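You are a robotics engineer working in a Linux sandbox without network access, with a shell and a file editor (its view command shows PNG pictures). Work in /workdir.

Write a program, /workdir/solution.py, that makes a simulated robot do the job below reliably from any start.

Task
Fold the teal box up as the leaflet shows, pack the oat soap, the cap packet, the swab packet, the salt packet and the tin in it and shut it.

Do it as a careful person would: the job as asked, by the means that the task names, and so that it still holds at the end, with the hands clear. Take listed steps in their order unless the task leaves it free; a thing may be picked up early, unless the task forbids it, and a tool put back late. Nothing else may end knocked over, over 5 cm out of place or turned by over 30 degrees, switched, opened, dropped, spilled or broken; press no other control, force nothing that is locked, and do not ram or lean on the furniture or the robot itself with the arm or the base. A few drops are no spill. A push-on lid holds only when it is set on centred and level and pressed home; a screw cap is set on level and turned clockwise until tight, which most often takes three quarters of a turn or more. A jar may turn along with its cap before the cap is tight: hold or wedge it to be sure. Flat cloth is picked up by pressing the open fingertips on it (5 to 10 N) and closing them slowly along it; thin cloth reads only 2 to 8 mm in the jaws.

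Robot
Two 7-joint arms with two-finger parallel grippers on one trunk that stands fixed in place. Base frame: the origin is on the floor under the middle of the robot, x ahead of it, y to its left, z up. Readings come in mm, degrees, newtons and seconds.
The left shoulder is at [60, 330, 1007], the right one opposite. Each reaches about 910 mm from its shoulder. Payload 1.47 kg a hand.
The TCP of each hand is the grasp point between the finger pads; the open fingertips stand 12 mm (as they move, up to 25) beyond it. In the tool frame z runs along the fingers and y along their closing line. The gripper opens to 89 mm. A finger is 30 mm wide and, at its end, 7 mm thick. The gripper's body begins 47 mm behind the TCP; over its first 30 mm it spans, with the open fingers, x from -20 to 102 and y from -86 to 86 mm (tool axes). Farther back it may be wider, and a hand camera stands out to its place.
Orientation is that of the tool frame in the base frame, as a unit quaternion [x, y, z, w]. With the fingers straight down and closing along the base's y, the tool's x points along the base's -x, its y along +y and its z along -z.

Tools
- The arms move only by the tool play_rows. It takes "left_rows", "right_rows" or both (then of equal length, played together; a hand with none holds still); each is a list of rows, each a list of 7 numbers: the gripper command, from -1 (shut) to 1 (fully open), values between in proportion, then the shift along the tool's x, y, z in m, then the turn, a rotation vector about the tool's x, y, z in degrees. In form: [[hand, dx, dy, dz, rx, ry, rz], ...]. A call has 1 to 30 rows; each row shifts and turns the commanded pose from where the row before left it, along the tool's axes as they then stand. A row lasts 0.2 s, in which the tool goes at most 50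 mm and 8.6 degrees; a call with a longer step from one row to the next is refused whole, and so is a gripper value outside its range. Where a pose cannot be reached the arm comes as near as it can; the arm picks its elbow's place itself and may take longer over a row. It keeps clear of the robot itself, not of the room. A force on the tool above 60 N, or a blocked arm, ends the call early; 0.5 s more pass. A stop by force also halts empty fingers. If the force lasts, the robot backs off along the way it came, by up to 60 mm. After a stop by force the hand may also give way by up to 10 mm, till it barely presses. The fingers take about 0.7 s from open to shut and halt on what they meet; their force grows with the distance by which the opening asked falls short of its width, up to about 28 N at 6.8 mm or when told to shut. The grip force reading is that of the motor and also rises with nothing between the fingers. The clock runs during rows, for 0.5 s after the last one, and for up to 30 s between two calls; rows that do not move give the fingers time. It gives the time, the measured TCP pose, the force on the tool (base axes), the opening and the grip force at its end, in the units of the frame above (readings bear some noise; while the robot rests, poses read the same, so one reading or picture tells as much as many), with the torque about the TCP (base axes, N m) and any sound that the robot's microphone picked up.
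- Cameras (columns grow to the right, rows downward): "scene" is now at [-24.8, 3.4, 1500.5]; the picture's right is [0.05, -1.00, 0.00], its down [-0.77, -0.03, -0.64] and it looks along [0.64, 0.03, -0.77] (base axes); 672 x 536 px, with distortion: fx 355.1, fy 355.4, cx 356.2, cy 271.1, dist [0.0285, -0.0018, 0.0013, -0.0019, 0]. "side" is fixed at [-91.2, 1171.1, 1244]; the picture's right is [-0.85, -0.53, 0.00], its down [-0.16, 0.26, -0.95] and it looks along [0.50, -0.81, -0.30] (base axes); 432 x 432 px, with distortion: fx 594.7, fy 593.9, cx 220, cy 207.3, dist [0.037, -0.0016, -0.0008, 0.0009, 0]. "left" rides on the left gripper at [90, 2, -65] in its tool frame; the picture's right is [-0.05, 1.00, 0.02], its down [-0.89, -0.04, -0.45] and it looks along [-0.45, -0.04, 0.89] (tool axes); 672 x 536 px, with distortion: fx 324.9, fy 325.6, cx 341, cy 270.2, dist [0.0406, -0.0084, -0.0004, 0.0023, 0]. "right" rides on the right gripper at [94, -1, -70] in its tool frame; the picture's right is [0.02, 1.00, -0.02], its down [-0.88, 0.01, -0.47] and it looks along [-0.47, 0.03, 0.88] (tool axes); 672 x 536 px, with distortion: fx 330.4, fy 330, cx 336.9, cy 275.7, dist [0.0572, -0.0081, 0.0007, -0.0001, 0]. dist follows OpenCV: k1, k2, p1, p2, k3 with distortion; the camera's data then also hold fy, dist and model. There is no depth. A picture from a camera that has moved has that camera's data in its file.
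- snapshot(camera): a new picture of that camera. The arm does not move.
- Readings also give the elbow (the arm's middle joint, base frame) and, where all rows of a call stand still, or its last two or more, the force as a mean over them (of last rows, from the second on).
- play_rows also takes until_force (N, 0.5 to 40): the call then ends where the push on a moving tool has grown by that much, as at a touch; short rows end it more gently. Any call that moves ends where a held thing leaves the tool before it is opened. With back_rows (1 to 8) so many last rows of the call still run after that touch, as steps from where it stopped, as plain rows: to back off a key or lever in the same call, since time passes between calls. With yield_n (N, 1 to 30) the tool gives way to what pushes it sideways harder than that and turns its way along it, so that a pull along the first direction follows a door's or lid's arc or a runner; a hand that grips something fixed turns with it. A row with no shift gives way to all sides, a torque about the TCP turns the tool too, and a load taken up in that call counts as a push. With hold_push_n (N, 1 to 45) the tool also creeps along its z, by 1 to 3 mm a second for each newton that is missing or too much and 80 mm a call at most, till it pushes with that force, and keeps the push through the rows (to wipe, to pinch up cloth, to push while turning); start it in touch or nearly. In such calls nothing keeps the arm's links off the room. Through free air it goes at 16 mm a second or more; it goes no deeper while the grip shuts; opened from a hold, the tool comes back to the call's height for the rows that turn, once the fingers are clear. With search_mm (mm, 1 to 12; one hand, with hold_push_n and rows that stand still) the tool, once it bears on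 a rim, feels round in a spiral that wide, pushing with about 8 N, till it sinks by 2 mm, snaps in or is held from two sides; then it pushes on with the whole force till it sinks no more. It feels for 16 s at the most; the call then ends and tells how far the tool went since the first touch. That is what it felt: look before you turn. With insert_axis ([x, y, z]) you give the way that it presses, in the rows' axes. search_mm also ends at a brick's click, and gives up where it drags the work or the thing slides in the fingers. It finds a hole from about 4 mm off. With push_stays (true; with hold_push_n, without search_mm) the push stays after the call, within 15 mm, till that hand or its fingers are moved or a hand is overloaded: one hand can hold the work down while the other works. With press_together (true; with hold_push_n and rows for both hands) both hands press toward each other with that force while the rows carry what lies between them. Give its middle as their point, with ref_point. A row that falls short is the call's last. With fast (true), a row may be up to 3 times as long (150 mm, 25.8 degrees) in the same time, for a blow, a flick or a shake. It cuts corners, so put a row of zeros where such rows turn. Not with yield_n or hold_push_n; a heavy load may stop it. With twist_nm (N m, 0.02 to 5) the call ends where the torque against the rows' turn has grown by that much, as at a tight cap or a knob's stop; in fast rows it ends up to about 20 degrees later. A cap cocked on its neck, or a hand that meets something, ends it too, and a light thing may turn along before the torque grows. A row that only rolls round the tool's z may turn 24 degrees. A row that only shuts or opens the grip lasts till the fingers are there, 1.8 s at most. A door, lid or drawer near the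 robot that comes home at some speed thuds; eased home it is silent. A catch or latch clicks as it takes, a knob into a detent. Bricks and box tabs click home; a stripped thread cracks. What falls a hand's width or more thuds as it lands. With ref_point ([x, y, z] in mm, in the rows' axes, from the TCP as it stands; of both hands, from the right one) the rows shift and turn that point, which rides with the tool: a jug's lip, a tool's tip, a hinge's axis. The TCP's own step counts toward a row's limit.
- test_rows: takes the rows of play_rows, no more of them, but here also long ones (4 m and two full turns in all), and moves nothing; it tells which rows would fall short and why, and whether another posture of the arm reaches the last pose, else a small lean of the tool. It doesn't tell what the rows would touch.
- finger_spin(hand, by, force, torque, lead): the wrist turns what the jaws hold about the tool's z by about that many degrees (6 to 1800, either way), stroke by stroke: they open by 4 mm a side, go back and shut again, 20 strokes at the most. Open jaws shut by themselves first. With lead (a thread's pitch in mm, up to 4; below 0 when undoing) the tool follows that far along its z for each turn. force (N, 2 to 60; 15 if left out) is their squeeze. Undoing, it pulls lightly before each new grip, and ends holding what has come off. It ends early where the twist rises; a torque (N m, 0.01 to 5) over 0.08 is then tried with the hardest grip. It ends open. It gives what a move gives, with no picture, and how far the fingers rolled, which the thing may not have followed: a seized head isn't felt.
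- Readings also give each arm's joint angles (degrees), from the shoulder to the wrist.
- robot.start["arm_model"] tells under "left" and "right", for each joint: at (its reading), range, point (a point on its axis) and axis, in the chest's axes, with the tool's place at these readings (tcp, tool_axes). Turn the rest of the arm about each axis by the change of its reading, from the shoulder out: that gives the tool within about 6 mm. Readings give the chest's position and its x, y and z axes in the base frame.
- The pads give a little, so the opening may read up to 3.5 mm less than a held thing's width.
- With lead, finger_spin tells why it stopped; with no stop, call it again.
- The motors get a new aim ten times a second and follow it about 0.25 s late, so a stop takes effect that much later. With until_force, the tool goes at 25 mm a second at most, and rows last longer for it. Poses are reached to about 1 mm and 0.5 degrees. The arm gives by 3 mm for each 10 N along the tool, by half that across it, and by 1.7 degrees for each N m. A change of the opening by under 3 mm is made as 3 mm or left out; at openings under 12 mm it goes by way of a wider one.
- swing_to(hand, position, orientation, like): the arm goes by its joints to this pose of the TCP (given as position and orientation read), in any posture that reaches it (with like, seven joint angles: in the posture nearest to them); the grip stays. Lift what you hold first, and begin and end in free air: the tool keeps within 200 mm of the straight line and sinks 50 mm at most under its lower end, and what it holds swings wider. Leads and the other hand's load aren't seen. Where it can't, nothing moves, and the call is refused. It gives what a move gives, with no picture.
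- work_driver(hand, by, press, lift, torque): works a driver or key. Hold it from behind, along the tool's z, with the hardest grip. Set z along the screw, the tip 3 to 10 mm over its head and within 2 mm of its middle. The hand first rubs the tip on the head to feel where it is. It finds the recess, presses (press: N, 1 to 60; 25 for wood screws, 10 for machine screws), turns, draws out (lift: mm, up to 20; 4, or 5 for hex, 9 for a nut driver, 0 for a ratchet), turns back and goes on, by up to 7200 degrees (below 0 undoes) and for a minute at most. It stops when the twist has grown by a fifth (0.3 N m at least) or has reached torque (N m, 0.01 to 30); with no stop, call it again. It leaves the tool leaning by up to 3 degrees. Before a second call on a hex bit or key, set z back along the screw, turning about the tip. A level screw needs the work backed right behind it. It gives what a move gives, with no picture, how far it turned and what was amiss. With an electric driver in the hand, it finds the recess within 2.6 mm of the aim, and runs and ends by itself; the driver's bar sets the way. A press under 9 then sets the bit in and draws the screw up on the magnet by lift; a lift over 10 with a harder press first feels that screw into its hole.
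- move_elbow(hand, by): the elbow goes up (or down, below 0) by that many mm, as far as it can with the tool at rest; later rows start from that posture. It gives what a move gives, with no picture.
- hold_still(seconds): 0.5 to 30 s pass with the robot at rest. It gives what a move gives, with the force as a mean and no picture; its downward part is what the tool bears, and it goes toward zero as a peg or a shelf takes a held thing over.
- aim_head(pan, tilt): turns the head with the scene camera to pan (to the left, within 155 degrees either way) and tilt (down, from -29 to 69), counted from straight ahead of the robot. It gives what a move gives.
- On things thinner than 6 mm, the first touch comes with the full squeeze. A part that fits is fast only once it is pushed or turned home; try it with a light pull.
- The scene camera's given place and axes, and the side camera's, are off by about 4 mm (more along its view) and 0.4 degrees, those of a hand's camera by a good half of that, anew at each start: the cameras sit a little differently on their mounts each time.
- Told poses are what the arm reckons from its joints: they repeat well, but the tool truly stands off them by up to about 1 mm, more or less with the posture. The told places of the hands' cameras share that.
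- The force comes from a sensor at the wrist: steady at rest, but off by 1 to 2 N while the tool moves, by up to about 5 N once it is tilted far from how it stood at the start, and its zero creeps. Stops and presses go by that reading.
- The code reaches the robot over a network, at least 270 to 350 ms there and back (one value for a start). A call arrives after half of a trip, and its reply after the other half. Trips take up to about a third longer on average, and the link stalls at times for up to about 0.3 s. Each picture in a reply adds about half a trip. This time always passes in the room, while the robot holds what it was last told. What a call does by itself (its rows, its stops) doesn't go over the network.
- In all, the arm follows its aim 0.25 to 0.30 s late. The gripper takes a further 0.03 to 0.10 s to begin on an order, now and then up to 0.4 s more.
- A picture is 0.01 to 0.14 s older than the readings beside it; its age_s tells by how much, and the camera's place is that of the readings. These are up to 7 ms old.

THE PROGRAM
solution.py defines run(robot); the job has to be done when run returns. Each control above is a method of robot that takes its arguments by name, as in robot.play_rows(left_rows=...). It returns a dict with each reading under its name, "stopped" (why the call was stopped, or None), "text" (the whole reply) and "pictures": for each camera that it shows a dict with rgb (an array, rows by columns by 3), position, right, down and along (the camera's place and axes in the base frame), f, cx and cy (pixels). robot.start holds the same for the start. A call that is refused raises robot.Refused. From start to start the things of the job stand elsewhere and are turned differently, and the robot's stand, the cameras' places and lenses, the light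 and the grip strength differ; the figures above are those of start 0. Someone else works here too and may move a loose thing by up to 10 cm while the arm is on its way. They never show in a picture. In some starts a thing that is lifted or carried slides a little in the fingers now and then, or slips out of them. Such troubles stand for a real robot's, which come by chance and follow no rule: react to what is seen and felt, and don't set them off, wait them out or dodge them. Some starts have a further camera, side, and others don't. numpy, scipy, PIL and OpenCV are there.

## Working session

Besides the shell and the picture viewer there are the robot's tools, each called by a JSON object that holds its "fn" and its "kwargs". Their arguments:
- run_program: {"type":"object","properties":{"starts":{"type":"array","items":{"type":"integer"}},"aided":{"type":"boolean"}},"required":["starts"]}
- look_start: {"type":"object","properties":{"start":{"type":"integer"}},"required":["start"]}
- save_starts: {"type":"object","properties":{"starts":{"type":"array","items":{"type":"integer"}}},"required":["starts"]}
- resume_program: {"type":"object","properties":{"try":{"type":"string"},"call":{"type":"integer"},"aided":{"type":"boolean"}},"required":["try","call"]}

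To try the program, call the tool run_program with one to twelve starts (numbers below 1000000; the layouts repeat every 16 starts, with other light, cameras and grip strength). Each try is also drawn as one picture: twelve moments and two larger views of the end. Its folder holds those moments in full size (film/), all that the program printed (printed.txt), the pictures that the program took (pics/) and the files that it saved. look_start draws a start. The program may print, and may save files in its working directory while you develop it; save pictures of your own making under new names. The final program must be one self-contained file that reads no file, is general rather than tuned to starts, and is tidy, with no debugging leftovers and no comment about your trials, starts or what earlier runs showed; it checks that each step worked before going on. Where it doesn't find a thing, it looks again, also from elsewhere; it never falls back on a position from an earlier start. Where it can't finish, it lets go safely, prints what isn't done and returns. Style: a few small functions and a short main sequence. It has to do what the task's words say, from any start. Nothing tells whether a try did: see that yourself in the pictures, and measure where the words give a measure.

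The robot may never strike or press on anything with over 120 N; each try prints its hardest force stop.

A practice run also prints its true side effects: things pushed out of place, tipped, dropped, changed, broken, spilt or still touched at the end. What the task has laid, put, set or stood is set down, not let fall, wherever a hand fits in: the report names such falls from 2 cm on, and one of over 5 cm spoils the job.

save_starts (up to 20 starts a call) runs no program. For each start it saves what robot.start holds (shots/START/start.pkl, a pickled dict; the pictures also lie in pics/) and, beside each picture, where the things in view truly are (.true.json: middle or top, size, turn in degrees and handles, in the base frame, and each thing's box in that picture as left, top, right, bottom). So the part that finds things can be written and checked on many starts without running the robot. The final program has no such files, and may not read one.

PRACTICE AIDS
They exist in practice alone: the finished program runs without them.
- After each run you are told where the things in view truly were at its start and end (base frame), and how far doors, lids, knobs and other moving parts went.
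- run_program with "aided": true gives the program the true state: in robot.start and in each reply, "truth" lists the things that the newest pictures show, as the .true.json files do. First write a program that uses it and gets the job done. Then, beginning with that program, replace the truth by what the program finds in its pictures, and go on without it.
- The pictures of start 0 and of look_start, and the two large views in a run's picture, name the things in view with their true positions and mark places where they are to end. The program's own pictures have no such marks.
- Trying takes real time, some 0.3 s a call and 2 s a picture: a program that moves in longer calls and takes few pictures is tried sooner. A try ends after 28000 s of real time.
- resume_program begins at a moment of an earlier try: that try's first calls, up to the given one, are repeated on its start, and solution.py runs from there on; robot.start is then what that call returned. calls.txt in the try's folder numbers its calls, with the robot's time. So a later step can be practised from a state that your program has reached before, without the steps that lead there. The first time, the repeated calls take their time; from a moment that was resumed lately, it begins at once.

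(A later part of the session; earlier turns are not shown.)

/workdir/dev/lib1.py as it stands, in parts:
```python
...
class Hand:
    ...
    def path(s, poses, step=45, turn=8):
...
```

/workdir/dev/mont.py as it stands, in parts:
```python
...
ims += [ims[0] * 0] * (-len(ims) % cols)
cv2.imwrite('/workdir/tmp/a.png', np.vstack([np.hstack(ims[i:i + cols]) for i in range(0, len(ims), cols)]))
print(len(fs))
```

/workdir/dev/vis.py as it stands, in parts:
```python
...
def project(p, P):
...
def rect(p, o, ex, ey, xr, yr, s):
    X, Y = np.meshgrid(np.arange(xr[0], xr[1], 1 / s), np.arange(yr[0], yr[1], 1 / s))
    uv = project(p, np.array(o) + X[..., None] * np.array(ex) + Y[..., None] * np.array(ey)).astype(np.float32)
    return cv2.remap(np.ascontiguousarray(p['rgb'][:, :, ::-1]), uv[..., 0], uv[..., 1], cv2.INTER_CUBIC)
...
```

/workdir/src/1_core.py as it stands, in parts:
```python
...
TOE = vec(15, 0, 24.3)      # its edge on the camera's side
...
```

{"fn": "run_program", "kwargs": {"starts": [4,5,6,7,8,9,10,11,12,13,14,15], "aided": true}}

```text
start 4: the program ran to its end; ended at 62 s after 30 calls; force stops 0; side effects: none; picture: runs/059_start4/film.png
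truly, at the start (base frame, mm): teal box middle [592.0, -180.0, 738.0], turned 9.0 degrees; oat soap middle [724.0, 234.0, 747.0], turned -143.0 degrees; teal box inside top [591.0, -179.0, 739.0], turned 9.0 degrees; cap packet middle [424.0, -362.0, 746.0], turned 85.0 degrees; swab packet middle [567.0, 217.0, 746.0], turned 88.0 degrees; salt packet middle [560.0, -439.0, 747.0], turned 28.0 degrees; tin middle [611.0, -552.0, 747.0], turned -173.0 degrees; teal box lid middle [557.0, 42.0, 738.0], turned to 0.0 degrees (shut 90.0, open 0.0); teal box back wall middle [574.0, -67.0, 738.0], turned to -0.0 degrees (shut 90.0, open 0.0); teal box left lid wing middle [456.0, 30.0, 738.0], turned to 0.0 degrees (shut 90.0, open 0.0); teal box right lid wing middle [657.0, 61.0, 738.0], turned to 0.0 degrees (shut 90.0, open 0.0); teal box left back ear middle [465.0, -85.0, 738.0], turned to 0.0 degrees (shut 90.0, open 0.0); teal box right back ear middle [683.0, -51.0, 738.0], turned to 0.0 degrees (shut 90.0, open 0.0); teal box lid flap middle [541.0, 147.0, 738.0], turned to 0.0 degrees (shut 90.0, open 0.0); teal box left front ear middle [500.0, -310.0, 738.0], turned to -0.0 degrees (shut 90.0, open 0.0); teal box left side middle [482.0, -197.0, 738.0], turned to -0.0 degrees (shut 90.0, open 0.0)
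truly, at the end (base frame, mm): teal box middle [592.0, -180.0, 738.0], turned 9.0 degrees; oat soap middle [724.0, 234.0, 747.0], turned -143.0 degrees; teal box inside top [591.0, -179.0, 739.0], turned 9.0 degrees; cap packet middle [424.0, -362.0, 746.0], turned 85.0 degrees; swab packet middle [567.0, 217.0, 746.0], turned 88.0 degrees; salt packet middle [560.0, -439.0, 747.0], turned 28.0 degrees; tin middle [611.0, -552.0, 747.0], turned -173.0 degrees
truly, parts that move: teal box lid turns from 90 (shut) to 0 (open) degrees: 0 at the start, 0 to 0 on the way, 0 at the end; teal box back wall turns from 90 (shut) to 0 (open) degrees: -0 at the start, -0 to -0 on the way, -0 at the end; teal box left lid wing turns from 90 (shut) to 0 (open) degrees: 0 at the start, 0 to 0 on the way, 0 at the end; teal box right lid wing turns from 90 (shut) to 0 (open) degrees: 0 at the start, 0 to 0 on the way, 0 at the end; teal box left back ear turns from 90 (shut) to 0 (open) degrees: 0 at the start, 0 to 0 on the way, 0 at the end; teal box right back ear turns from 90 (shut) to 0 (open) degrees: 0 at the start, 0 to 0 on the way, 0 at the end; teal box lid flap turns from 90 (shut) to 0 (open) degrees: 0 at the start, 0 to 0 on the way, 0 at the end; teal box left front ear turns from 90 (shut) to 0 (open) degrees: -0 at the start, -0 to -0 on the way, -0 at the end

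start 5: the program ran to its end; ended at 62 s after 30 calls; force stops 0; side effects: none; picture: runs/059_start5/film.png
truly, at the start (base frame, mm): teal box middle [491.0, 7.0, 750.0], turned -21.0 degrees; oat soap middle [637.0, -168.0, 759.0], turned 4.0 degrees; teal box inside top [491.0, 8.0, 751.0], turned -21.0 degrees; cap packet middle [588.0, -345.0, 758.0], turned 9.0 degrees; swab packet middle [476.0, -343.0, 759.0], turned 18.0 degrees; salt packet middle [478.0, 422.0, 759.0], turned 35.0 degrees; tin middle [700.0, 376.0, 758.0], turned 157.0 degrees; teal box left back ear middle [429.0, 153.0, 750.0], turned to 0.0 degrees (shut 90.0, open 0.0); teal box left lid wing middle [479.0, 257.0, 750.0], turned to 0.0 degrees (shut 90.0, open 0.0); teal box back wall middle [532.0, 113.0, 750.0], turned to -0.0 degrees (shut 90.0, open 0.0); teal box left side middle [388.0, 47.0, 750.0], turned to -0.0 degrees (shut 90.0, open 0.0); teal box lid middle [572.0, 216.0, 750.0], turned to 0.0 degrees (shut 90.0, open 0.0); teal box inner wall middle [428.0, -154.0, 750.0], turned to -0.0 degrees (shut 90.0, open 0.0); teal box wall top middle [439.0, -127.0, 750.0], turned to -0.0 degrees (shut 90.0, open 0.0); teal box right back ear middle [635.0, 73.0, 750.0], turned to 0.0 degrees (shut 90.0, open 0.0); teal box front wall middle [449.0, -100.0, 750.0], turned to -0.0 degrees (shut 90.0, open 0.0)
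truly, at the end (base frame, mm): teal box middle [491.0, 7.0, 750.0], turned -21.0 degrees; oat soap middle [637.0, -168.0, 759.0], turned 4.0 degrees; teal box inside top [491.0, 8.0, 751.0], turned -21.0 degrees; cap packet middle [588.0, -345.0, 758.0], turned 9.0 degrees; swab packet middle [476.0, -343.0, 759.0], turned 18.0 degrees; salt packet middle [478.0, 422.0, 759.0], turned 35.0 degrees; tin middle [700.0, 376.0, 758.0], turned 157.0 degrees
truly, parts that move: teal box left back ear turns from 90 (shut) to 0 (open) degrees: 0 at the start, 0 to 0 on the way, 0 at the end; teal box left lid wing turns from 90 (shut) to 0 (open) degrees: 0 at the start, 0 to 0 on the way, 0 at the end; teal box back wall turns from 90 (shut) to 0 (open) degrees: -0 at the start, -0 to -0 on the way, -0 at the end; teal box left side turns from 90 (shut) to 0 (open) degrees: -0 at the start, -0 to -0 on the way, -0 at the end; teal box lid turns from 90 (shut) to 0 (open) degrees: 0 at the start, 0 to 0 on the way, 0 at the end; teal box inner wall turns from 90 (shut) to 0 (open) degrees: -0 at the start, -0 to -0 on the way, -0 at the end; teal box wall top turns from 90 (shut) to 0 (open) degrees: -0 at the start, -0 to -0 on the way, -0 at the end; teal box right back ear turns from 90 (shut) to 0 (open) degrees: 0 at the start, 0 to 0 on the way, 0 at the end

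start 6: the program ran to its end; ended at 63 s after 30 calls; force stops 0; side effects: none; picture: runs/059_start6/film.png
truly, at the start (base frame, mm): teal box middle [436.0, 95.0, 739.0], turned 148.0 degrees; oat soap middle [443.0, 344.0, 748.0], turned 109.0 degrees; teal box inside top [435.0, 94.0, 740.0], turned 148.0 degrees; cap packet middle [556.0, 359.0, 747.0], turned -136.0 degrees; swab packet middle [576.0, -490.0, 747.0], turned 170.0 degrees; salt packet middle [702.0, -255.0, 748.0], turned 19.0 degrees; tin middle [408.0, -312.0, 748.0], turned 176.0 degrees; teal box right front ear middle [402.0, 250.0, 739.0], turned to -0.0 degrees (shut 90.0, open 0.0); teal box front wall middle [496.0, 192.0, 739.0], turned to -0.0 degrees (shut 90.0, open 0.0); teal box right side middle [342.0, 153.0, 739.0], turned to -0.0 degrees (shut 90.0, open 0.0); teal box wall top middle [511.0, 217.0, 739.0], turned to -0.0 degrees (shut 90.0, open 0.0); teal box left lid wing middle [402.0, -153.0, 739.0], turned to 0.0 degrees (shut 90.0, open 0.0); teal box inner wall middle [527.0, 242.0, 739.0], turned to -0.0 degrees (shut 90.0, open 0.0); teal box left back ear middle [470.0, -59.0, 739.0], turned to 0.0 degrees (shut 90.0, open 0.0); teal box left front ear middle [590.0, 134.0, 739.0], turned to -0.0 degrees (shut 90.0, open 0.0); teal box lid middle [318.0, -96.0, 739.0], turned to -0.0 degrees (shut 90.0, open 0.0)
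truly, at the end (base frame, mm): teal box middle [436.0, 95.0, 739.0], turned 148.0 degrees; oat soap middle [443.0, 344.0, 748.0], turned 109.0 degrees; teal box inside top [435.0, 94.0, 740.0], turned 148.0 degrees; cap packet middle [556.0, 359.0, 747.0], turned -136.0 degrees; swab packet middle [576.0, -490.0, 747.0], turned 170.0 degrees; salt packet middle [702.0, -255.0, 748.0], turned 19.0 degrees; tin middle [408.0, -312.0, 748.0], turned 176.0 degrees
truly, parts that move: teal box right front ear turns from 90 (shut) to 0 (open) degrees: -0 at the start, -0 to -0 on the way, -0 at the end; teal box front wall turns from 90 (shut) to 0 (open) degrees: -0 at the start, -0 to -0 on the way, -0 at the end; teal box right side turns from 90 (shut) to 0 (open) degrees: -0 at the start, -0 to -0 on the way, -0 at the end; teal box wall top turns from 90 (shut) to 0 (open) degrees: -0 at the start, -0 to -0 on the way, -0 at the end; teal box left lid wing turns from 90 (shut) to 0 (open) degrees: 0 at the start, 0 to 0 on the way, 0 at the end; teal box inner wall turns from 90 (shut) to 0 (open) degrees: -0 at the start, -0 to -0 on the way, -0 at the end; teal box left back ear turns from 90 (shut) to 0 (open) degrees: 0 at the start, 0 to 0 on the way, 0 at the end; teal box left front ear turns from 90 (shut) to 0 (open) degrees: -0 at the start, -0 to -0 on the way, -0 at the end

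start 7: the program ran to its end; ended at 64 s after 30 calls; force stops 0; side effects: none; picture: runs/059_start7/film.png
truly, at the start (base frame, mm): teal box middle [589.0, 94.0, 738.0], turned -5.0 degrees; oat soap middle [426.0, 431.0, 747.0], turned 139.0 degrees; teal box inside top [589.0, 95.0, 739.0], turned -5.0 degrees; cap packet middle [753.0, 486.0, 746.0], turned 140.0 degrees; swab packet middle [857.0, -94.0, 745.0], turned 34.0 degrees; salt packet middle [691.0, -251.0, 747.0], turned -17.0 degrees; tin middle [517.0, -165.0, 747.0], turned -168.0 degrees; teal box left front ear middle [469.0, -11.0, 738.0], turned to -0.0 degrees (shut 90.0, open 0.0); teal box inner wall middle [574.0, -78.0, 738.0], turned to -0.0 degrees (shut 90.0, open 0.0); teal box wall top middle [577.0, -49.0, 738.0], turned to -0.0 degrees (shut 90.0, open 0.0); teal box front wall middle [579.0, -20.0, 738.0], turned to -0.0 degrees (shut 90.0, open 0.0); teal box left side middle [478.0, 103.0, 738.0], turned to -0.0 degrees (shut 90.0, open 0.0); teal box left back ear middle [488.0, 216.0, 738.0], turned to 0.0 degrees (shut 90.0, open 0.0); teal box left lid wing middle [506.0, 330.0, 738.0], turned to 0.0 degrees (shut 90.0, open 0.0); teal box right front ear middle [689.0, -29.0, 738.0], turned to -0.0 degrees (shut 90.0, open 0.0); teal box back wall middle [598.0, 208.0, 738.0], turned to -0.0 degrees (shut 90.0, open 0.0)
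truly, at the end (base frame, mm): teal box middle [589.0, 94.0, 738.0], turned -5.0 degrees; oat soap middle [426.0, 431.0, 747.0], turned 139.0 degrees; teal box inside top [589.0, 95.0, 739.0], turned -5.0 degrees; cap packet middle [753.0, 486.0, 746.0], turned 140.0 degrees; swab packet middle [857.0, -94.0, 745.0], turned 34.0 degrees; salt packet middle [691.0, -251.0, 747.0], turned -17.0 degrees; tin middle [517.0, -165.0, 747.0], turned -168.0 degrees; teal box left lid wing middle [506.0, 330.0, 738.0], turned to 0.0 degrees (shut 90.0, open 0.0)
truly, parts that move: teal box left front ear turns from 90 (shut) to 0 (open) degrees: -0 at the start, -0 to -0 on the way, -0 at the end; teal box inner wall turns from 90 (shut) to 0 (open) degrees: -0 at the start, -0 to -0 on the way, -0 at the end; teal box wall top turns from 90 (shut) to 0 (open) degrees: -0 at the start, -0 to -0 on the way, -0 at the end; teal box front wall turns from 90 (shut) to 0 (open) degrees: -0 at the start, -0 to -0 on the way, -0 at the end; teal box left side turns from 90 (shut) to 0 (open) degrees: -0 at the start, -0 to -0 on the way, -0 at the end; teal box left back ear turns from 90 (shut) to 0 (open) degrees: 0 at the start, 0 to 0 on the way, 0 at the end; teal box left lid wing turns from 90 (shut) to 0 (open) degrees: 0 at the start, 0 to 0 on the way, 0 at the end; teal box right front ear turns from 90 (shut) to 0 (open) degrees: -0 at the start, -0 to -0 on the way, -0 at the end

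start 8: the program ran to its end; ended at 66 s after 30 calls; force stops 0; side effects: none; picture: runs/059_start8/film.png
truly, at the start (base frame, mm): teal box middle [576.0, -74.0, 738.0], turned 16.0 degrees; oat soap middle [600.0, -467.0, 747.0], turned -50.0 degrees; teal box inside top [576.0, -73.0, 739.0], turned 16.0 degrees; cap packet middle [456.0, -390.0, 746.0], turned -156.0 degrees; swab packet middle [830.0, 393.0, 746.0], turned 108.0 degrees; salt packet middle [698.0, -293.0, 747.0], turned 106.0 degrees; tin middle [624.0, 461.0, 747.0], turned -101.0 degrees; teal box left front ear middle [501.0, -214.0, 738.0], turned to -0.0 degrees (shut 90.0, open 0.0); teal box front wall middle [607.0, -184.0, 738.0], turned to -0.0 degrees (shut 90.0, open 0.0); teal box wall top middle [615.0, -212.0, 738.0], turned to -0.0 degrees (shut 90.0, open 0.0); teal box left side middle [470.0, -104.0, 738.0], turned to -0.0 degrees (shut 90.0, open 0.0); teal box inner wall middle [623.0, -240.0, 738.0], turned to -0.0 degrees (shut 90.0, open 0.0); teal box left lid wing middle [416.0, 118.0, 738.0], turned to 0.0 degrees (shut 90.0, open 0.0); teal box lid middle [514.0, 142.0, 738.0], turned to 0.0 degrees (shut 90.0, open 0.0); teal box lid flap middle [485.0, 244.0, 738.0], turned to 0.0 degrees (shut 90.0, open 0.0); teal box left back ear middle [439.0, 5.0, 738.0], turned to 0.0 degrees (shut 90.0, open 0.0)
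truly, at the end (base frame, mm): teal box middle [576.0, -74.0, 738.0], turned 16.0 degrees; oat soap middle [600.0, -467.0, 747.0], turned -50.0 degrees; teal box inside top [576.0, -73.0, 739.0], turned 16.0 degrees; cap packet middle [456.0, -390.0, 746.0], turned -156.0 degrees; swab packet middle [830.0, 393.0, 746.0], turned 108.0 degrees; salt packet middle [698.0, -293.0, 747.0], turned 106.0 degrees; tin middle [624.0, 461.0, 747.0], turned -101.0 degrees
truly, parts that move: teal box left front ear turns from 90 (shut) to 0 (open) degrees: -0 at the start, -0 to -0 on the way, -0 at the end; teal box front wall turns from 90 (shut) to 0 (open) degrees: -0 at the start, -0 to -0 on the way, -0 at the end; teal box wall top turns from 90 (shut) to 0 (open) degrees: -0 at the start, -0 to -0 on the way, -0 at the end; teal box left side turns from 90 (shut) to 0 (open) degrees: -0 at the start, -0 to -0 on the way, -0 at the end; teal box inner wall turns from 90 (shut) to 0 (open) degrees: -0 at the start, -0 to -0 on the way, -0 at the end; teal box left lid wing turns from 90 (shut) to 0 (open) degrees: 0 at the start, 0 to 0 on the way, 0 at the end; teal box lid turns from 90 (shut) to 0 (open) degrees: 0 at the start, 0 to 0 on the way, 0 at the end; teal box lid flap turns from 90 (shut) to 0 (open) degrees: 0 at the start, 0 to 0 on the way, 0 at the end

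start 9: the program ran to its end; ended at 61 s after 30 calls; force stops 0; side effects: none; picture: runs/059_start9/film.png
truly, at the start (base frame, mm): teal box middle [449.0, -39.0, 751.0], turned -33.0 degrees; oat soap middle [455.0, 338.0, 760.0], turned -133.0 degrees; teal box inside top [450.0, -38.0, 752.0], turned -33.0 degrees; cap packet middle [406.0, -273.0, 759.0], turned 86.0 degrees; swab packet middle [621.0, -317.0, 759.0], turned -74.0 degrees; salt packet middle [375.0, 253.0, 760.0], turned 125.0 degrees; tin middle [541.0, -389.0, 759.0], turned 123.0 degrees; teal box inner wall middle [355.0, -183.0, 751.0], turned to -0.0 degrees (shut 90.0, open 0.0); teal box wall top middle [371.0, -159.0, 751.0], turned to -0.0 degrees (shut 90.0, open 0.0); teal box right front ear middle [479.0, -195.0, 751.0], turned to -0.0 degrees (shut 90.0, open 0.0); teal box front wall middle [387.0, -135.0, 751.0], turned to -0.0 degrees (shut 90.0, open 0.0); teal box left back ear middle [419.0, 116.0, 751.0], turned to 0.0 degrees (shut 90.0, open 0.0); teal box left side middle [357.0, 22.0, 751.0], turned to -0.0 degrees (shut 90.0, open 0.0); teal box right side middle [542.0, -100.0, 751.0], turned to -0.0 degrees (shut 90.0, open 0.0); teal box left front ear middle [295.0, -74.0, 751.0], turned to -0.0 degrees (shut 90.0, open 0.0); teal box left lid wing middle [490.0, 208.0, 751.0], turned to 0.0 degrees (shut 90.0, open 0.0)
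truly, at the end (base frame, mm): teal box middle [449.0, -39.0, 751.0], turned -33.0 degrees; oat soap middle [455.0, 338.0, 760.0], turned -133.0 degrees; teal box inside top [450.0, -38.0, 752.0], turned -33.0 degrees; cap packet middle [406.0, -273.0, 759.0], turned 86.0 degrees; swab packet middle [621.0, -317.0, 759.0], turned -74.0 degrees; salt packet middle [375.0, 253.0, 760.0], turned 125.0 degrees; tin middle [541.0, -389.0, 759.0], turned 123.0 degrees
truly, parts that move: teal box inner wall turns from 90 (shut) to 0 (open) degrees: -0 at the start, -0 to -0 on the way, -0 at the end; teal box wall top turns from 90 (shut) to 0 (open) degrees: -0 at the start, -0 to -0 on the way, -0 at the end; teal box right front ear turns from 90 (shut) to 0 (open) degrees: -0 at the start, -0 to -0 on the way, -0 at the end; teal box front wall turns from 90 (shut) to 0 (open) degrees: -0 at the start, -0 to -0 on the way, -0 at the end; teal box left back ear turns from 90 (shut) to 0 (open) degrees: 0 at the start, 0 to 0 on the way, 0 at the end; teal box left side turns from 90 (shut) to 0 (open) degrees: -0 at the start, -0 to -0 on the way, -0 at the end; teal box right side turns from 90 (shut) to 0 (open) degrees: -0 at the start, -0 to -0 on the way, -0 at the end; teal box left front ear turns from 90 (shut) to 0 (open) degrees: -0 at the start, -0 to -0 on the way, -0 at the end

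start 10: the program ran to its end; ended at 59 s after 30 calls; force stops 0; side effects: none; picture: runs/059_start10/film.png
truly, at the start (base frame, mm): teal box middle [622.0, -184.0, 745.0], turned 43.0 degrees; oat soap middle [512.0, -521.0, 754.0], turned 0.0 degrees; teal box inside top [621.0, -183.0, 746.0], turned 43.0 degrees; cap packet middle [481.0, -383.0, 753.0], turned -131.0 degrees; swab packet middle [717.0, 244.0, 754.0], turned -178.0 degrees; salt packet middle [537.0, -452.0, 755.0], turned -37.0 degrees; tin middle [617.0, 216.0, 754.0], turned 167.0 degrees; teal box right lid wing middle [541.0, 53.0, 745.0], turned to 0.0 degrees (shut 90.0, open 0.0); teal box left side middle [541.0, -259.0, 745.0], turned to -0.0 degrees (shut 90.0, open 0.0); teal box lid middle [469.0, -19.0, 745.0], turned to -0.0 degrees (shut 90.0, open 0.0); teal box left back ear middle [464.0, -175.0, 745.0], turned to 0.0 degrees (shut 90.0, open 0.0); teal box lid flap middle [397.0, 59.0, 745.0], turned to -0.0 degrees (shut 90.0, open 0.0); teal box right back ear middle [626.0, -26.0, 745.0], turned to 0.0 degrees (shut 90.0, open 0.0); teal box back wall middle [544.0, -100.0, 745.0], turned to -0.0 degrees (shut 90.0, open 0.0); teal box left front ear middle [619.0, -342.0, 745.0], turned to -0.0 degrees (shut 90.0, open 0.0); teal box left lid wing middle [392.0, -85.0, 745.0], turned to 0.0 degrees (shut 90.0, open 0.0)
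truly, at the end (base frame, mm): teal box middle [622.0, -184.0, 745.0], turned 43.0 degrees; oat soap middle [512.0, -521.0, 754.0], turned 0.0 degrees; teal box inside top [621.0, -183.0, 746.0], turned 43.0 degrees; cap packet middle [481.0, -383.0, 753.0], turned -131.0 degrees; swab packet middle [717.0, 244.0, 754.0], turned -178.0 degrees; salt packet middle [537.0, -452.0, 755.0], turned -37.0 degrees; tin middle [617.0, 216.0, 754.0], turned 167.0 degrees
truly, parts that move: teal box right lid wing turns from 90 (shut) to 0 (open) degrees: 0 at the start, 0 to 0 on the way, 0 at the end; teal box left side turns from 90 (shut) to 0 (open) degrees: -0 at the start, -0 to -0 on the way, -0 at the end; teal box lid turns from 90 (shut) to 0 (open) degrees: -0 at the start, -0 to -0 on the way, -0 at the end; teal box left back ear turns from 90 (shut) to 0 (open) degrees: 0 at the start, 0 to 0 on the way, 0 at the end; teal box lid flap turns from 90 (shut) to 0 (open) degrees: -0 at the start, -0 to -0 on the way, -0 at the end; teal box right back ear turns from 90 (shut) to 0 (open) degrees: 0 at the start, 0 to 0 on the way, 0 at the end; teal box back wall turns from 90 (shut) to 0 (open) degrees: -0 at the start, -0 to -0 on the way, -0 at the end; teal box left front ear turns from 90 (shut) to 0 (open) degrees: -0 at the start, -0 to -0 on the way, -0 at the end

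start 11: the program ran to its end; ended at 61 s after 30 calls; force stops 0; side effects: none; picture: runs/059_start11/film.png
truly, at the start (base frame, mm): teal box middle [623.0, -165.0, 747.0], turned -11.0 degrees; oat soap middle [715.0, -483.0, 757.0], turned 41.0 degrees; teal box inside top [623.0, -164.0, 748.0], turned -11.0 degrees; cap packet middle [649.0, 335.0, 755.0], turned 110.0 degrees; swab packet middle [434.0, -415.0, 755.0], turned 84.0 degrees; salt packet middle [518.0, 259.0, 756.0], turned -10.0 degrees; tin middle [492.0, -392.0, 755.0], turned 41.0 degrees; teal box left front ear middle [493.0, -255.0, 747.0], turned to -0.0 degrees (shut 90.0, open 0.0); teal box inner wall middle [589.0, -334.0, 747.0], turned to -0.0 degrees (shut 90.0, open 0.0); teal box wall top middle [595.0, -306.0, 747.0], turned to -0.0 degrees (shut 90.0, open 0.0); teal box front wall middle [601.0, -277.0, 747.0], turned to -0.0 degrees (shut 90.0, open 0.0); teal box left lid wing middle [569.0, 79.0, 747.0], turned to 0.0 degrees (shut 90.0, open 0.0); teal box left back ear middle [537.0, -32.0, 747.0], turned to 0.0 degrees (shut 90.0, open 0.0); teal box left side middle [515.0, -143.0, 747.0], turned to -0.0 degrees (shut 90.0, open 0.0); teal box lid middle [667.0, 55.0, 747.0], turned to 0.0 degrees (shut 90.0, open 0.0); teal box right front ear middle [709.0, -298.0, 747.0], turned to -0.0 degrees (shut 90.0, open 0.0)
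truly, at the end (base frame, mm): teal box middle [623.0, -165.0, 747.0], turned -11.0 degrees; oat soap middle [715.0, -483.0, 757.0], turned 41.0 degrees; teal box inside top [623.0, -164.0, 748.0], turned -11.0 degrees; cap packet middle [649.0, 335.0, 755.0], turned 110.0 degrees; swab packet middle [434.0, -415.0, 755.0], turned 84.0 degrees; salt packet middle [518.0, 259.0, 756.0], turned -10.0 degrees; tin middle [492.0, -392.0, 755.0], turned 41.0 degrees
truly, parts that move: teal box left front ear turns from 90 (shut) to 0 (open) degrees: -0 at the start, -0 to -0 on the way, -0 at the end; teal box inner wall turns from 90 (shut) to 0 (open) degrees: -0 at the start, -0 to -0 on the way, -0 at the end; teal box wall top turns from 90 (shut) to 0 (open) degrees: -0 at the start, -0 to -0 on the way, -0 at the end; teal box front wall turns from 90 (shut) to 0 (open) degrees: -0 at the start, -0 to -0 on the way, -0 at the end; teal box left lid wing turns from 90 (shut) to 0 (open) degrees: 0 at the start, 0 to 0 on the way, 0 at the end; teal box left back ear turns from 90 (shut) to 0 (open) degrees: 0 at the start, 0 to 0 on the way, 0 at the end; teal box left side turns from 90 (shut) to 0 (open) degrees: -0 at the start, -0 to -0 on the way, -0 at the end; teal box lid turns from 90 (shut) to 0 (open) degrees: 0 at the start, 0 to 0 on the way, 0 at the end

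start 12: the program ran to its end; ended at 60 s after 30 calls; force stops 0; side effects: none; picture: runs/059_start12/film.png
truly, at the start (base frame, mm): teal box middle [436.0, -2.0, 747.0], turned 2.0 degrees; oat soap middle [665.0, -271.0, 756.0], turned 60.0 degrees; teal box inside top [436.0, -1.0, 748.0], turned 2.0 degrees; cap packet middle [547.0, 392.0, 755.0], turned 48.0 degrees; swab packet middle [532.0, -316.0, 755.0], turned 29.0 degrees; salt packet middle [751.0, -38.0, 755.0], turned 144.0 degrees; tin middle [474.0, 375.0, 755.0], turned 161.0 degrees; teal box inner wall middle [440.0, -175.0, 747.0], turned to -0.0 degrees (shut 90.0, open 0.0); teal box right front ear middle [549.0, -113.0, 747.0], turned to -0.0 degrees (shut 90.0, open 0.0); teal box wall top middle [440.0, -146.0, 747.0], turned to -0.0 degrees (shut 90.0, open 0.0); teal box front wall middle [439.0, -116.0, 747.0], turned to -0.0 degrees (shut 90.0, open 0.0); teal box lid middle [430.0, 222.0, 747.0], turned to 0.0 degrees (shut 90.0, open 0.0); teal box back wall middle [433.0, 112.0, 747.0], turned to -0.0 degrees (shut 90.0, open 0.0); teal box left lid wing middle [328.0, 224.0, 747.0], turned to 0.0 degrees (shut 90.0, open 0.0); teal box right lid wing middle [531.0, 229.0, 747.0], turned to 0.0 degrees (shut 90.0, open 0.0); teal box right side middle [546.0, 1.0, 747.0], turned to -0.0 degrees (shut 90.0, open 0.0)
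truly, at the end (base frame, mm): teal box middle [436.0, -2.0, 747.0], turned 2.0 degrees; oat soap middle [665.0, -271.0, 756.0], turned 60.0 degrees; teal box inside top [436.0, -1.0, 748.0], turned 2.0 degrees; cap packet middle [547.0, 392.0, 755.0], turned 48.0 degrees; swab packet middle [532.0, -316.0, 755.0], turned 29.0 degrees; salt packet middle [751.0, -38.0, 755.0], turned 144.0 degrees; tin middle [474.0, 375.0, 755.0], turned 161.0 degrees; teal box lid flap middle [427.0, 329.0, 747.0], turned to 0.0 degrees (shut 90.0, open 0.0)
truly, parts that move: teal box inner wall turns from 90 (shut) to 0 (open) degrees: -0 at the start, -0 to -0 on the way, -0 at the end; teal box right front ear turns from 90 (shut) to 0 (open) degrees: -0 at the start, -0 to -0 on the way, -0 at the end; teal box wall top turns from 90 (shut) to 0 (open) degrees: -0 at the start, -0 to -0 on the way, -0 at the end; teal box front wall turns from 90 (shut) to 0 (open) degrees: -0 at the start, -0 to -0 on the way, -0 at the end; teal box lid turns from 90 (shut) to 0 (open) degrees: 0 at the start, 0 to 0 on the way, 0 at the end; teal box back wall turns from 90 (shut) to 0 (open) degrees: -0 at the start, -0 to -0 on the way, -0 at the end; teal box left lid wing turns from 90 (shut) to 0 (open) degrees: 0 at the start, 0 to 0 on the way, 0 at the end; teal box right lid wing turns from 90 (shut) to 0 (open) degrees: 0 at the start, 0 to 0 on the way, 0 at the end

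start 13: the program ran to its end; ended at 60 s after 30 calls; force stops 0; side effects: none; picture: runs/059_start13/film.png
truly, at the start (base frame, mm): teal box middle [440.0, 8.0, 739.0], turned 14.0 degrees; oat soap middle [486.0, -340.0, 748.0], turned -137.0 degrees; teal box inside top [440.0, 9.0, 740.0], turned 14.0 degrees; cap packet middle [366.0, -318.0, 747.0], turned -11.0 degrees; swab packet middle [604.0, -259.0, 746.0], turned 96.0 degrees; salt packet middle [518.0, 385.0, 748.0], turned -41.0 degrees; tin middle [381.0, 299.0, 750.0], turned 75.0 degrees; teal box back wall middle [412.0, 119.0, 739.0], turned to -0.0 degrees (shut 90.0, open 0.0); teal box lid middle [384.0, 226.0, 739.0], turned to -0.0 degrees (shut 90.0, open 0.0); teal box right back ear middle [519.0, 145.0, 739.0], turned to 0.0 degrees (shut 90.0, open 0.0); teal box right lid wing middle [482.0, 255.0, 739.0], turned to 0.0 degrees (shut 90.0, open 0.0); teal box left back ear middle [305.0, 90.0, 739.0], turned to 0.0 degrees (shut 90.0, open 0.0); teal box left lid wing middle [285.0, 204.0, 739.0], turned to 0.0 degrees (shut 90.0, open 0.0); teal box right side middle [548.0, 36.0, 739.0], turned to -0.0 degrees (shut 90.0, open 0.0); teal box lid flap middle [358.0, 329.0, 739.0], turned to 0.0 degrees (shut 90.0, open 0.0); teal box left side middle [333.0, -20.0, 739.0], turned to -0.0 degrees (shut 90.0, open 0.0)
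truly, at the end (base frame, mm): teal box middle [440.0, 8.0, 739.0], turned 14.0 degrees; oat soap middle [486.0, -340.0, 748.0], turned -137.0 degrees; teal box inside top [440.0, 9.0, 740.0], turned 14.0 degrees; cap packet middle [366.0, -318.0, 747.0], turned -11.0 degrees; swab packet middle [604.0, -259.0, 746.0], turned 96.0 degrees; salt packet middle [518.0, 385.0, 748.0], turned -41.0 degrees; tin middle [381.0, 299.0, 750.0], turned 75.0 degrees; teal box lid flap middle [358.0, 329.0, 739.0], turned to 0.0 degrees (shut 90.0, open 0.0)
truly, parts that move: teal box back wall turns from 90 (shut) to 0 (open) degrees: -0 at the start, -0 to -0 on the way, -0 at the end; teal box lid turns from 90 (shut) to 0 (open) degrees: -0 at the start, -0 to -0 on the way, -0 at the end; teal box right back ear turns from 90 (shut) to 0 (open) degrees: 0 at the start, 0 to 0 on the way, 0 at the end; teal box right lid wing turns from 90 (shut) to 0 (open) degrees: 0 at the start, 0 to 0 on the way, 0 at the end; teal box left back ear turns from 90 (shut) to 0 (open) degrees: 0 at the start, 0 to 0 on the way, 0 at the end; teal box left lid wing turns from 90 (shut) to 0 (open) degrees: 0 at the start, 0 to 0 on the way, 0 at the end; teal box right side turns from 90 (shut) to 0 (open) degrees: -0 at the start, -0 to -0 on the way, -0 at the end; teal box lid flap turns from 90 (shut) to 0 (open) degrees: 0 at the start, 0 to 0 on the way, 0 at the end

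start 14: the program ran to its end; ended at 65 s after 30 calls; force stops 0; side effects: none; picture: runs/059_start14/film.png
truly, at the start (base frame, mm): teal box middle [544.0, -126.0, 739.0], turned 3.0 degrees; oat soap middle [416.0, -421.0, 748.0], turned 135.0 degrees; teal box inside top [544.0, -125.0, 740.0], turned 3.0 degrees; cap packet middle [542.0, -418.0, 747.0], turned 0.0 degrees; swab packet middle [804.0, 201.0, 748.0], turned -177.0 degrees; salt packet middle [411.0, 268.0, 748.0], turned 91.0 degrees; tin middle [647.0, -289.0, 749.0], turned -101.0 degrees; teal box lid middle [534.0, 98.0, 739.0], turned to -0.0 degrees (shut 90.0, open 0.0); teal box left lid wing middle [432.0, 97.0, 739.0], turned to 0.0 degrees (shut 90.0, open 0.0); teal box back wall middle [539.0, -12.0, 739.0], turned to -0.0 degrees (shut 90.0, open 0.0); teal box left back ear middle [429.0, -18.0, 739.0], turned to 0.0 degrees (shut 90.0, open 0.0); teal box lid flap middle [529.0, 204.0, 739.0], turned to 0.0 degrees (shut 90.0, open 0.0); teal box right lid wing middle [635.0, 107.0, 739.0], turned to 0.0 degrees (shut 90.0, open 0.0); teal box inner wall middle [552.0, -299.0, 739.0], turned to 0.0 degrees (shut 90.0, open 0.0); teal box right back ear middle [649.0, -8.0, 739.0], turned to 0.0 degrees (shut 90.0, open 0.0); teal box left front ear middle [439.0, -245.0, 739.0], turned to -0.0 degrees (shut 90.0, open 0.0)
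truly, at the end (base frame, mm): teal box middle [544.0, -126.0, 739.0], turned 3.0 degrees; oat soap middle [416.0, -421.0, 748.0], turned 135.0 degrees; teal box inside top [544.0, -125.0, 740.0], turned 3.0 degrees; cap packet middle [542.0, -418.0, 747.0], turned 0.0 degrees; swab packet middle [804.0, 201.0, 748.0], turned -177.0 degrees; salt packet middle [411.0, 268.0, 748.0], turned 91.0 degrees; tin middle [647.0, -289.0, 749.0], turned -101.0 degrees
truly, parts that move: teal box lid turns from 90 (shut) to 0 (open) degrees: -0 at the start, -0 to -0 on the way, -0 at the end; teal box left lid wing turns from 90 (shut) to 0 (open) degrees: 0 at the start, 0 to 0 on the way, 0 at the end; teal box back wall turns from 90 (shut) to 0 (open) degrees: -0 at the start, -0 to -0 on the way, -0 at the end; teal box left back ear turns from 90 (shut) to 0 (open) degrees: 0 at the start, 0 to 0 on the way, 0 at the end; teal box lid flap turns from 90 (shut) to 0 (open) degrees: 0 at the start, 0 to 0 on the way, 0 at the end; teal box right lid wing turns from 90 (shut) to 0 (open) degrees: 0 at the start, 0 to 0 on the way, 0 at the end; teal box inner wall turns from 90 (shut) to 0 (open) degrees: 0 at the start, 0 to 0 on the way, 0 at the end; teal box right back ear turns from 90 (shut) to 0 (open) degrees: 0 at the start, 0 to 0 on the way, 0 at the end

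start 15: the program ran to its end; ended at 66 s after 30 calls; force stops 0; side effects: none; picture: runs/059_start15/film.png
truly, at the start (base frame, mm): teal box middle [593.0, -50.0, 739.0], turned 29.0 degrees; oat soap middle [484.0, 389.0, 747.0], turned 43.0 degrees; teal box inside top [592.0, -49.0, 740.0], turned 29.0 degrees; cap packet middle [708.0, -395.0, 747.0], turned -154.0 degrees; swab packet middle [813.0, 369.0, 747.0], turned 36.0 degrees; salt packet middle [781.0, -259.0, 747.0], turned -27.0 degrees; tin middle [514.0, -382.0, 748.0], turned 158.0 degrees; teal box lid middle [484.0, 147.0, 739.0], turned to 0.0 degrees (shut 90.0, open 0.0); teal box left lid wing middle [394.0, 101.0, 739.0], turned to 0.0 degrees (shut 90.0, open 0.0); teal box lid flap middle [433.0, 240.0, 739.0], turned to 0.0 degrees (shut 90.0, open 0.0); teal box back wall middle [538.0, 50.0, 739.0], turned to -0.0 degrees (shut 90.0, open 0.0); teal box left back ear middle [441.0, -4.0, 739.0], turned to 0.0 degrees (shut 90.0, open 0.0); teal box left front ear middle [551.0, -203.0, 739.0], turned to -0.0 degrees (shut 90.0, open 0.0); teal box right lid wing middle [571.0, 199.0, 739.0], turned to 0.0 degrees (shut 90.0, open 0.0); teal box right back ear middle [635.0, 103.0, 739.0], turned to 0.0 degrees (shut 90.0, open 0.0); teal box left side middle [496.0, -103.0, 739.0], turned to -0.0 degrees (shut 90.0, open 0.0)
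truly, at the end (base frame, mm): teal box middle [593.0, -50.0, 739.0], turned 29.0 degrees; oat soap middle [484.0, 389.0, 747.0], turned 43.0 degrees; teal box inside top [592.0, -49.0, 740.0], turned 29.0 degrees; cap packet middle [708.0, -395.0, 747.0], turned -154.0 degrees; swab packet middle [813.0, 369.0, 747.0], turned 36.0 degrees; salt packet middle [781.0, -259.0, 747.0], turned -27.0 degrees; tin middle [514.0, -382.0, 748.0], turned 158.0 degrees
truly, parts that move: teal box lid turns from 90 (shut) to 0 (open) degrees: 0 at the start, 0 to 0 on the way, 0 at the end; teal box left lid wing turns from 90 (shut) to 0 (open) degrees: 0 at the start, 0 to 0 on the way, 0 at the end; teal box lid flap turns from 90 (shut) to 0 (open) degrees: 0 at the start, 0 to 0 on the way, 0 at the end; teal box back wall turns from 90 (shut) to 0 (open) degrees: -0 at the start, -0 to -0 on the way, -0 at the end; teal box left back ear turns from 90 (shut) to 0 (open) degrees: 0 at the start, 0 to 0 on the way, 0 at the end; teal box left front ear turns from 90 (shut) to 0 (open) degrees: -0 at the start, -0 to -0 on the way, -0 at the end; teal box right lid wing turns from 90 (shut) to 0 (open) degrees: 0 at the start, 0 to 0 on the way, 0 at the end; teal box right back ear turns from 90 (shut) to 0 (open) degrees: 0 at the start, 0 to 0 on the way, 0 at the end
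```

```bash
cd /workdir && mkdir -p data && for d in runs/058_* runs/059_*; do n=${d##*start}; cp $d/survey.pkl data/s$n.pkl; done; ls data; cat > tmp/m1.py <<'E'
import sys; sys.path.insert(0,'dev')
from vis import *
ims=[]
for n in range(16):
    D=pickle.load(open(f'data/s{n}.pkl','rb'))
    p=D[0]['pic']; z=D[0]['truth']['teal box']['centre'][2]
    im=rect(p,(0,0,z),(0,-1,0),(-1,0,0),(-800,800),(-1050,-200),0.3)
    cv2.putText(im,str(n),(5,15),0,.5,(0,0,255),1)
    ims.append(im)
cv2.imwrite('tmp/a.png',np.vstack([np.hstack(ims[i:i+4]) for i in range(0,16,4)]))
print([ (d['tag'],d['cam']) for d in D]); print({k:v for k,v in p.items() if k!='rgb'})
E
python3 tmp/m1.py; nproc; free -g
```

```text
s0.pkl
s1.pkl
s10.pkl
s11.pkl
s12.pkl
s13.pkl
s14.pkl
s15.pkl
s2.pkl
s3.pkl
s4.pkl
s5.pkl
s6.pkl
s7.pkl
s8.pkl
s9.pkl
[('scene', 'scene'), ('blank', 'left'), ('blank', 'left'), ('oat soap', 'left'), ('swab packet', 'left'), ('blank', 'right'), ('blank', 'right'), ('cap packet', 'right'), ('salt packet', 'right'), ('tin', 'right')]
{'position': array([-2.6000e+01, -1.0000e-01,  1.4986e+03]), 'right': array([-9.e-04, -1.e+00,  0.e+00]), 'down': array([-7.873e-01,  7.000e-04, -6.165e-01]), 'along': array([ 6.165e-01, -5.000e-04, -7.873e-01]), 'f': 283.2, 'cx': 339.8, 'cy': 268.3, 'fy': 283.3, 'dist': array([-0.0079,  0.0075,  0.0011, -0.0008,  0.    ]), 'model': 'radial', 'age_s': 0.111}
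2
               total        used        free      shared  buff/cache   available
Mem:               3           0           2           0           0           3
Swap:              0           0           0
```

View /workdir/tmp/a.png

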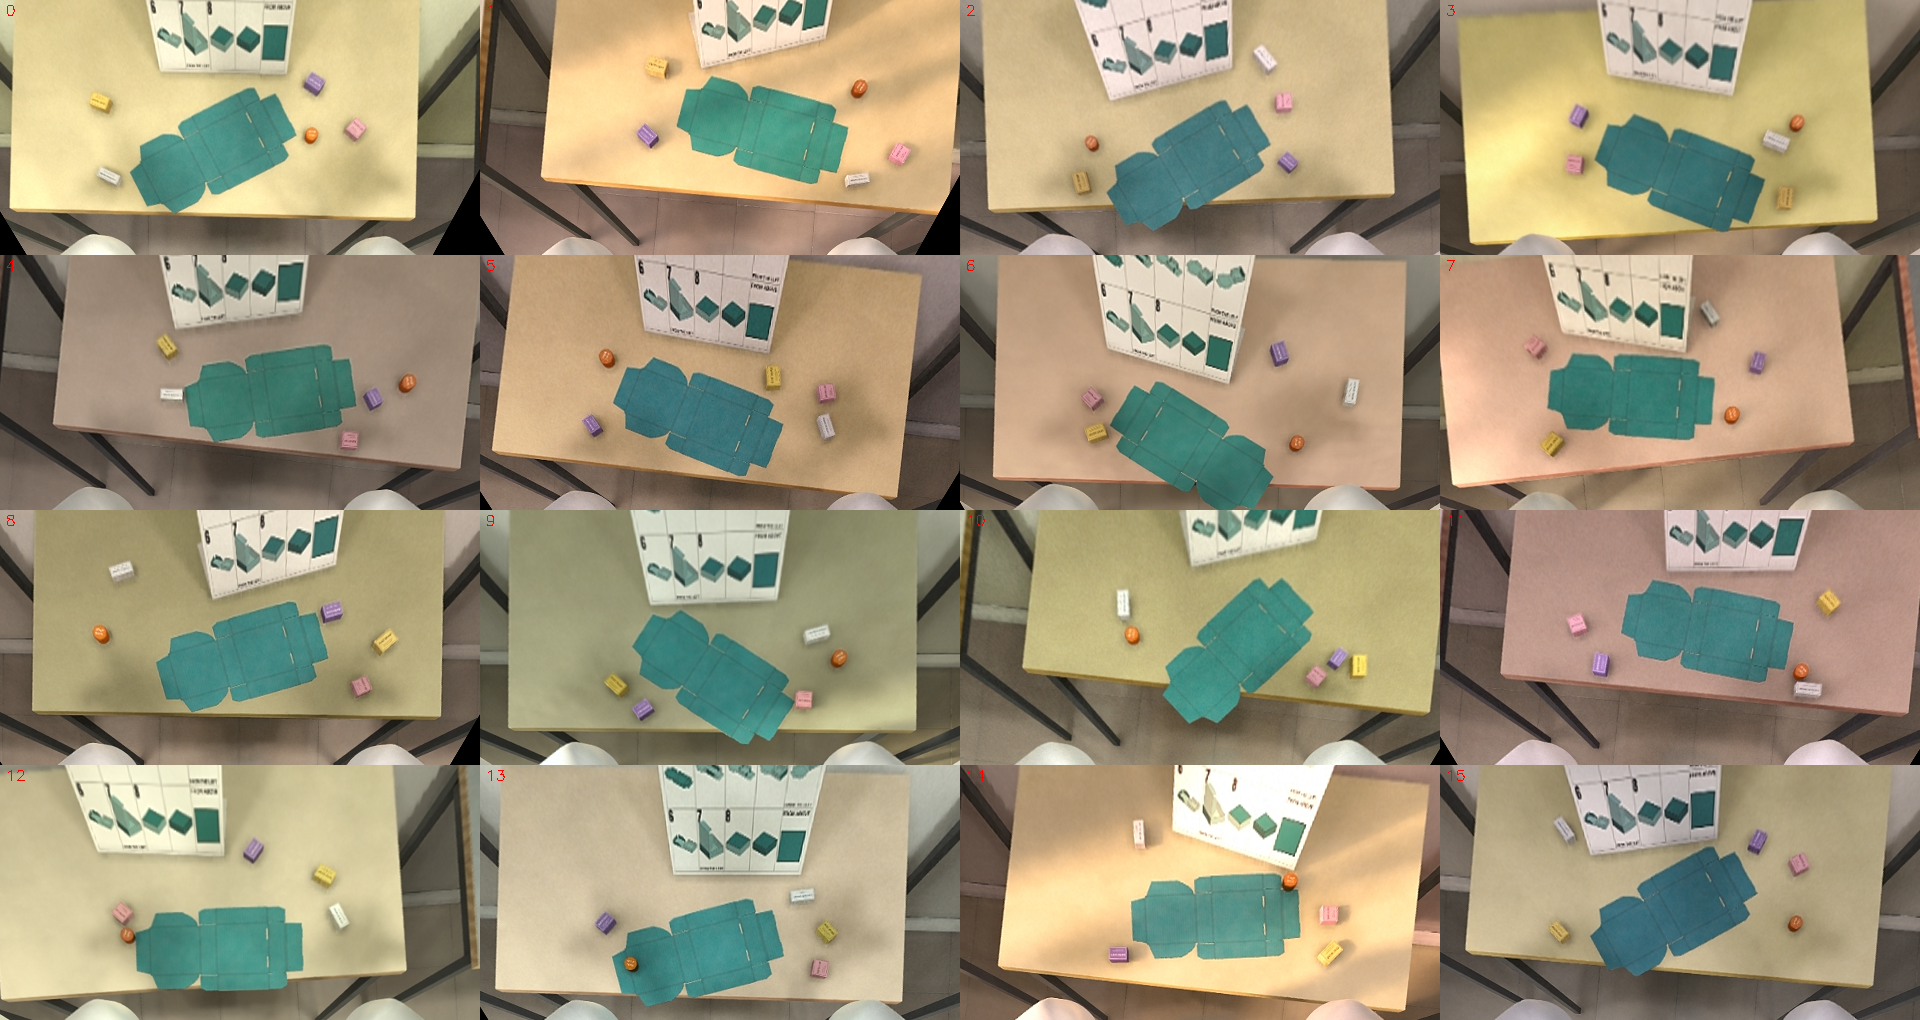

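```bash
cd /workdir
cat > tmp/m2.py <<'E'
import sys; sys.path.insert(0,'dev')
from vis import *
names=('oat soap', 'cap packet', 'swab packet', 'salt packet', 'tin')
cols=[]
for n in range(16):
    D=pickle.load(open(f'data/s{n}.pkl','rb')); col=[]
    for nm in names:
        d=[d for d in D if d['tag']==nm][0]; t=d['truth'][nm]
        u=project(d['pic'],[t['centre']])[0]
        col.append(cv2.resize(cv2.getRectSubPix(d['pic']['rgb'][:,:,::-1].copy(),(200,200),tuple(map(float,u))),(120,120),interpolation=cv2.INTER_AREA))
        u=project(D[0]['pic'],[t['centre']])[0]
        col.append(cv2.resize(cv2.getRectSubPix(D[0]['pic']['rgb'][:,:,::-1].copy(),(40,30),tuple(map(float,u))),(120,90),interpolation=cv2.INTER_CUBIC))
    cols.append(np.vstack(col)); print(n,[D[0]['truth'][nm]['size'] for nm in names])
cv2.imwrite('tmp/a.png',np.hstack(cols))
E
python3 tmp/m2.py
```

```text
0 [[59.0, 40.0, 19.0], [50.0, 50.0, 18.0], [71.0, 32.0, 18.0], [56.0, 40.0, 21.0], [42.0, 42.0, 19.0]]
1 [[63.0, 43.0, 19.0], [50.0, 50.0, 18.0], [70.0, 31.0, 17.0], [59.0, 42.0, 19.0], [45.0, 45.0, 19.0]]
2 [[66.0, 45.0, 19.0], [50.0, 50.0, 18.0], [80.0, 36.0, 19.0], [54.0, 39.0, 19.0], [41.0, 41.0, 18.0]]
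3 [[66.0, 45.0, 19.0], [50.0, 50.0, 18.0], [80.0, 36.0, 18.0], [57.0, 41.0, 19.0], [44.0, 44.0, 18.0]]
4 [[60.0, 40.0, 20.0], [50.0, 50.0, 18.0], [71.0, 32.0, 18.0], [53.0, 38.0, 21.0], [48.0, 48.0, 20.0]]
5 [[65.0, 44.0, 21.0], [50.0, 50.0, 18.0], [74.0, 33.0, 19.0], [54.0, 38.0, 20.0], [47.0, 47.0, 18.0]]
6 [[63.0, 43.0, 20.0], [50.0, 50.0, 18.0], [78.0, 35.0, 18.0], [59.0, 42.0, 21.0], [44.0, 44.0, 20.0]]
7 [[67.0, 45.0, 20.0], [50.0, 50.0, 18.0], [72.0, 32.0, 17.0], [56.0, 40.0, 20.0], [48.0, 48.0, 21.0]]
8 [[65.0, 44.0, 19.0], [50.0, 50.0, 18.0], [73.0, 33.0, 18.0], [60.0, 43.0, 20.0], [47.0, 47.0, 20.0]]
9 [[62.0, 42.0, 21.0], [50.0, 50.0, 18.0], [77.0, 34.0, 18.0], [57.0, 41.0, 21.0], [48.0, 48.0, 20.0]]
10 [[65.0, 44.0, 19.0], [50.0, 50.0, 18.0], [81.0, 36.0, 19.0], [52.0, 37.0, 21.0], [47.0, 47.0, 19.0]]
11 [[59.0, 40.0, 21.0], [50.0, 50.0, 18.0], [81.0, 36.0, 18.0], [60.0, 43.0, 20.0], [45.0, 45.0, 19.0]]
12 [[62.0, 42.0, 21.0], [50.0, 50.0, 18.0], [76.0, 34.0, 19.0], [58.0, 42.0, 19.0], [43.0, 43.0, 18.0]]
13 [[58.0, 39.0, 21.0], [50.0, 50.0, 18.0], [76.0, 34.0, 17.0], [55.0, 39.0, 21.0], [42.0, 42.0, 20.0]]
14 [[65.0, 44.0, 20.0], [50.0, 50.0, 18.0], [73.0, 33.0, 19.0], [58.0, 42.0, 20.0], [46.0, 46.0, 20.0]]
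15 [[58.0, 39.0, 19.0], [50.0, 50.0, 18.0], [73.0, 32.0, 19.0], [57.0, 41.0, 19.0], [41.0, 41.0, 20.0]]
```

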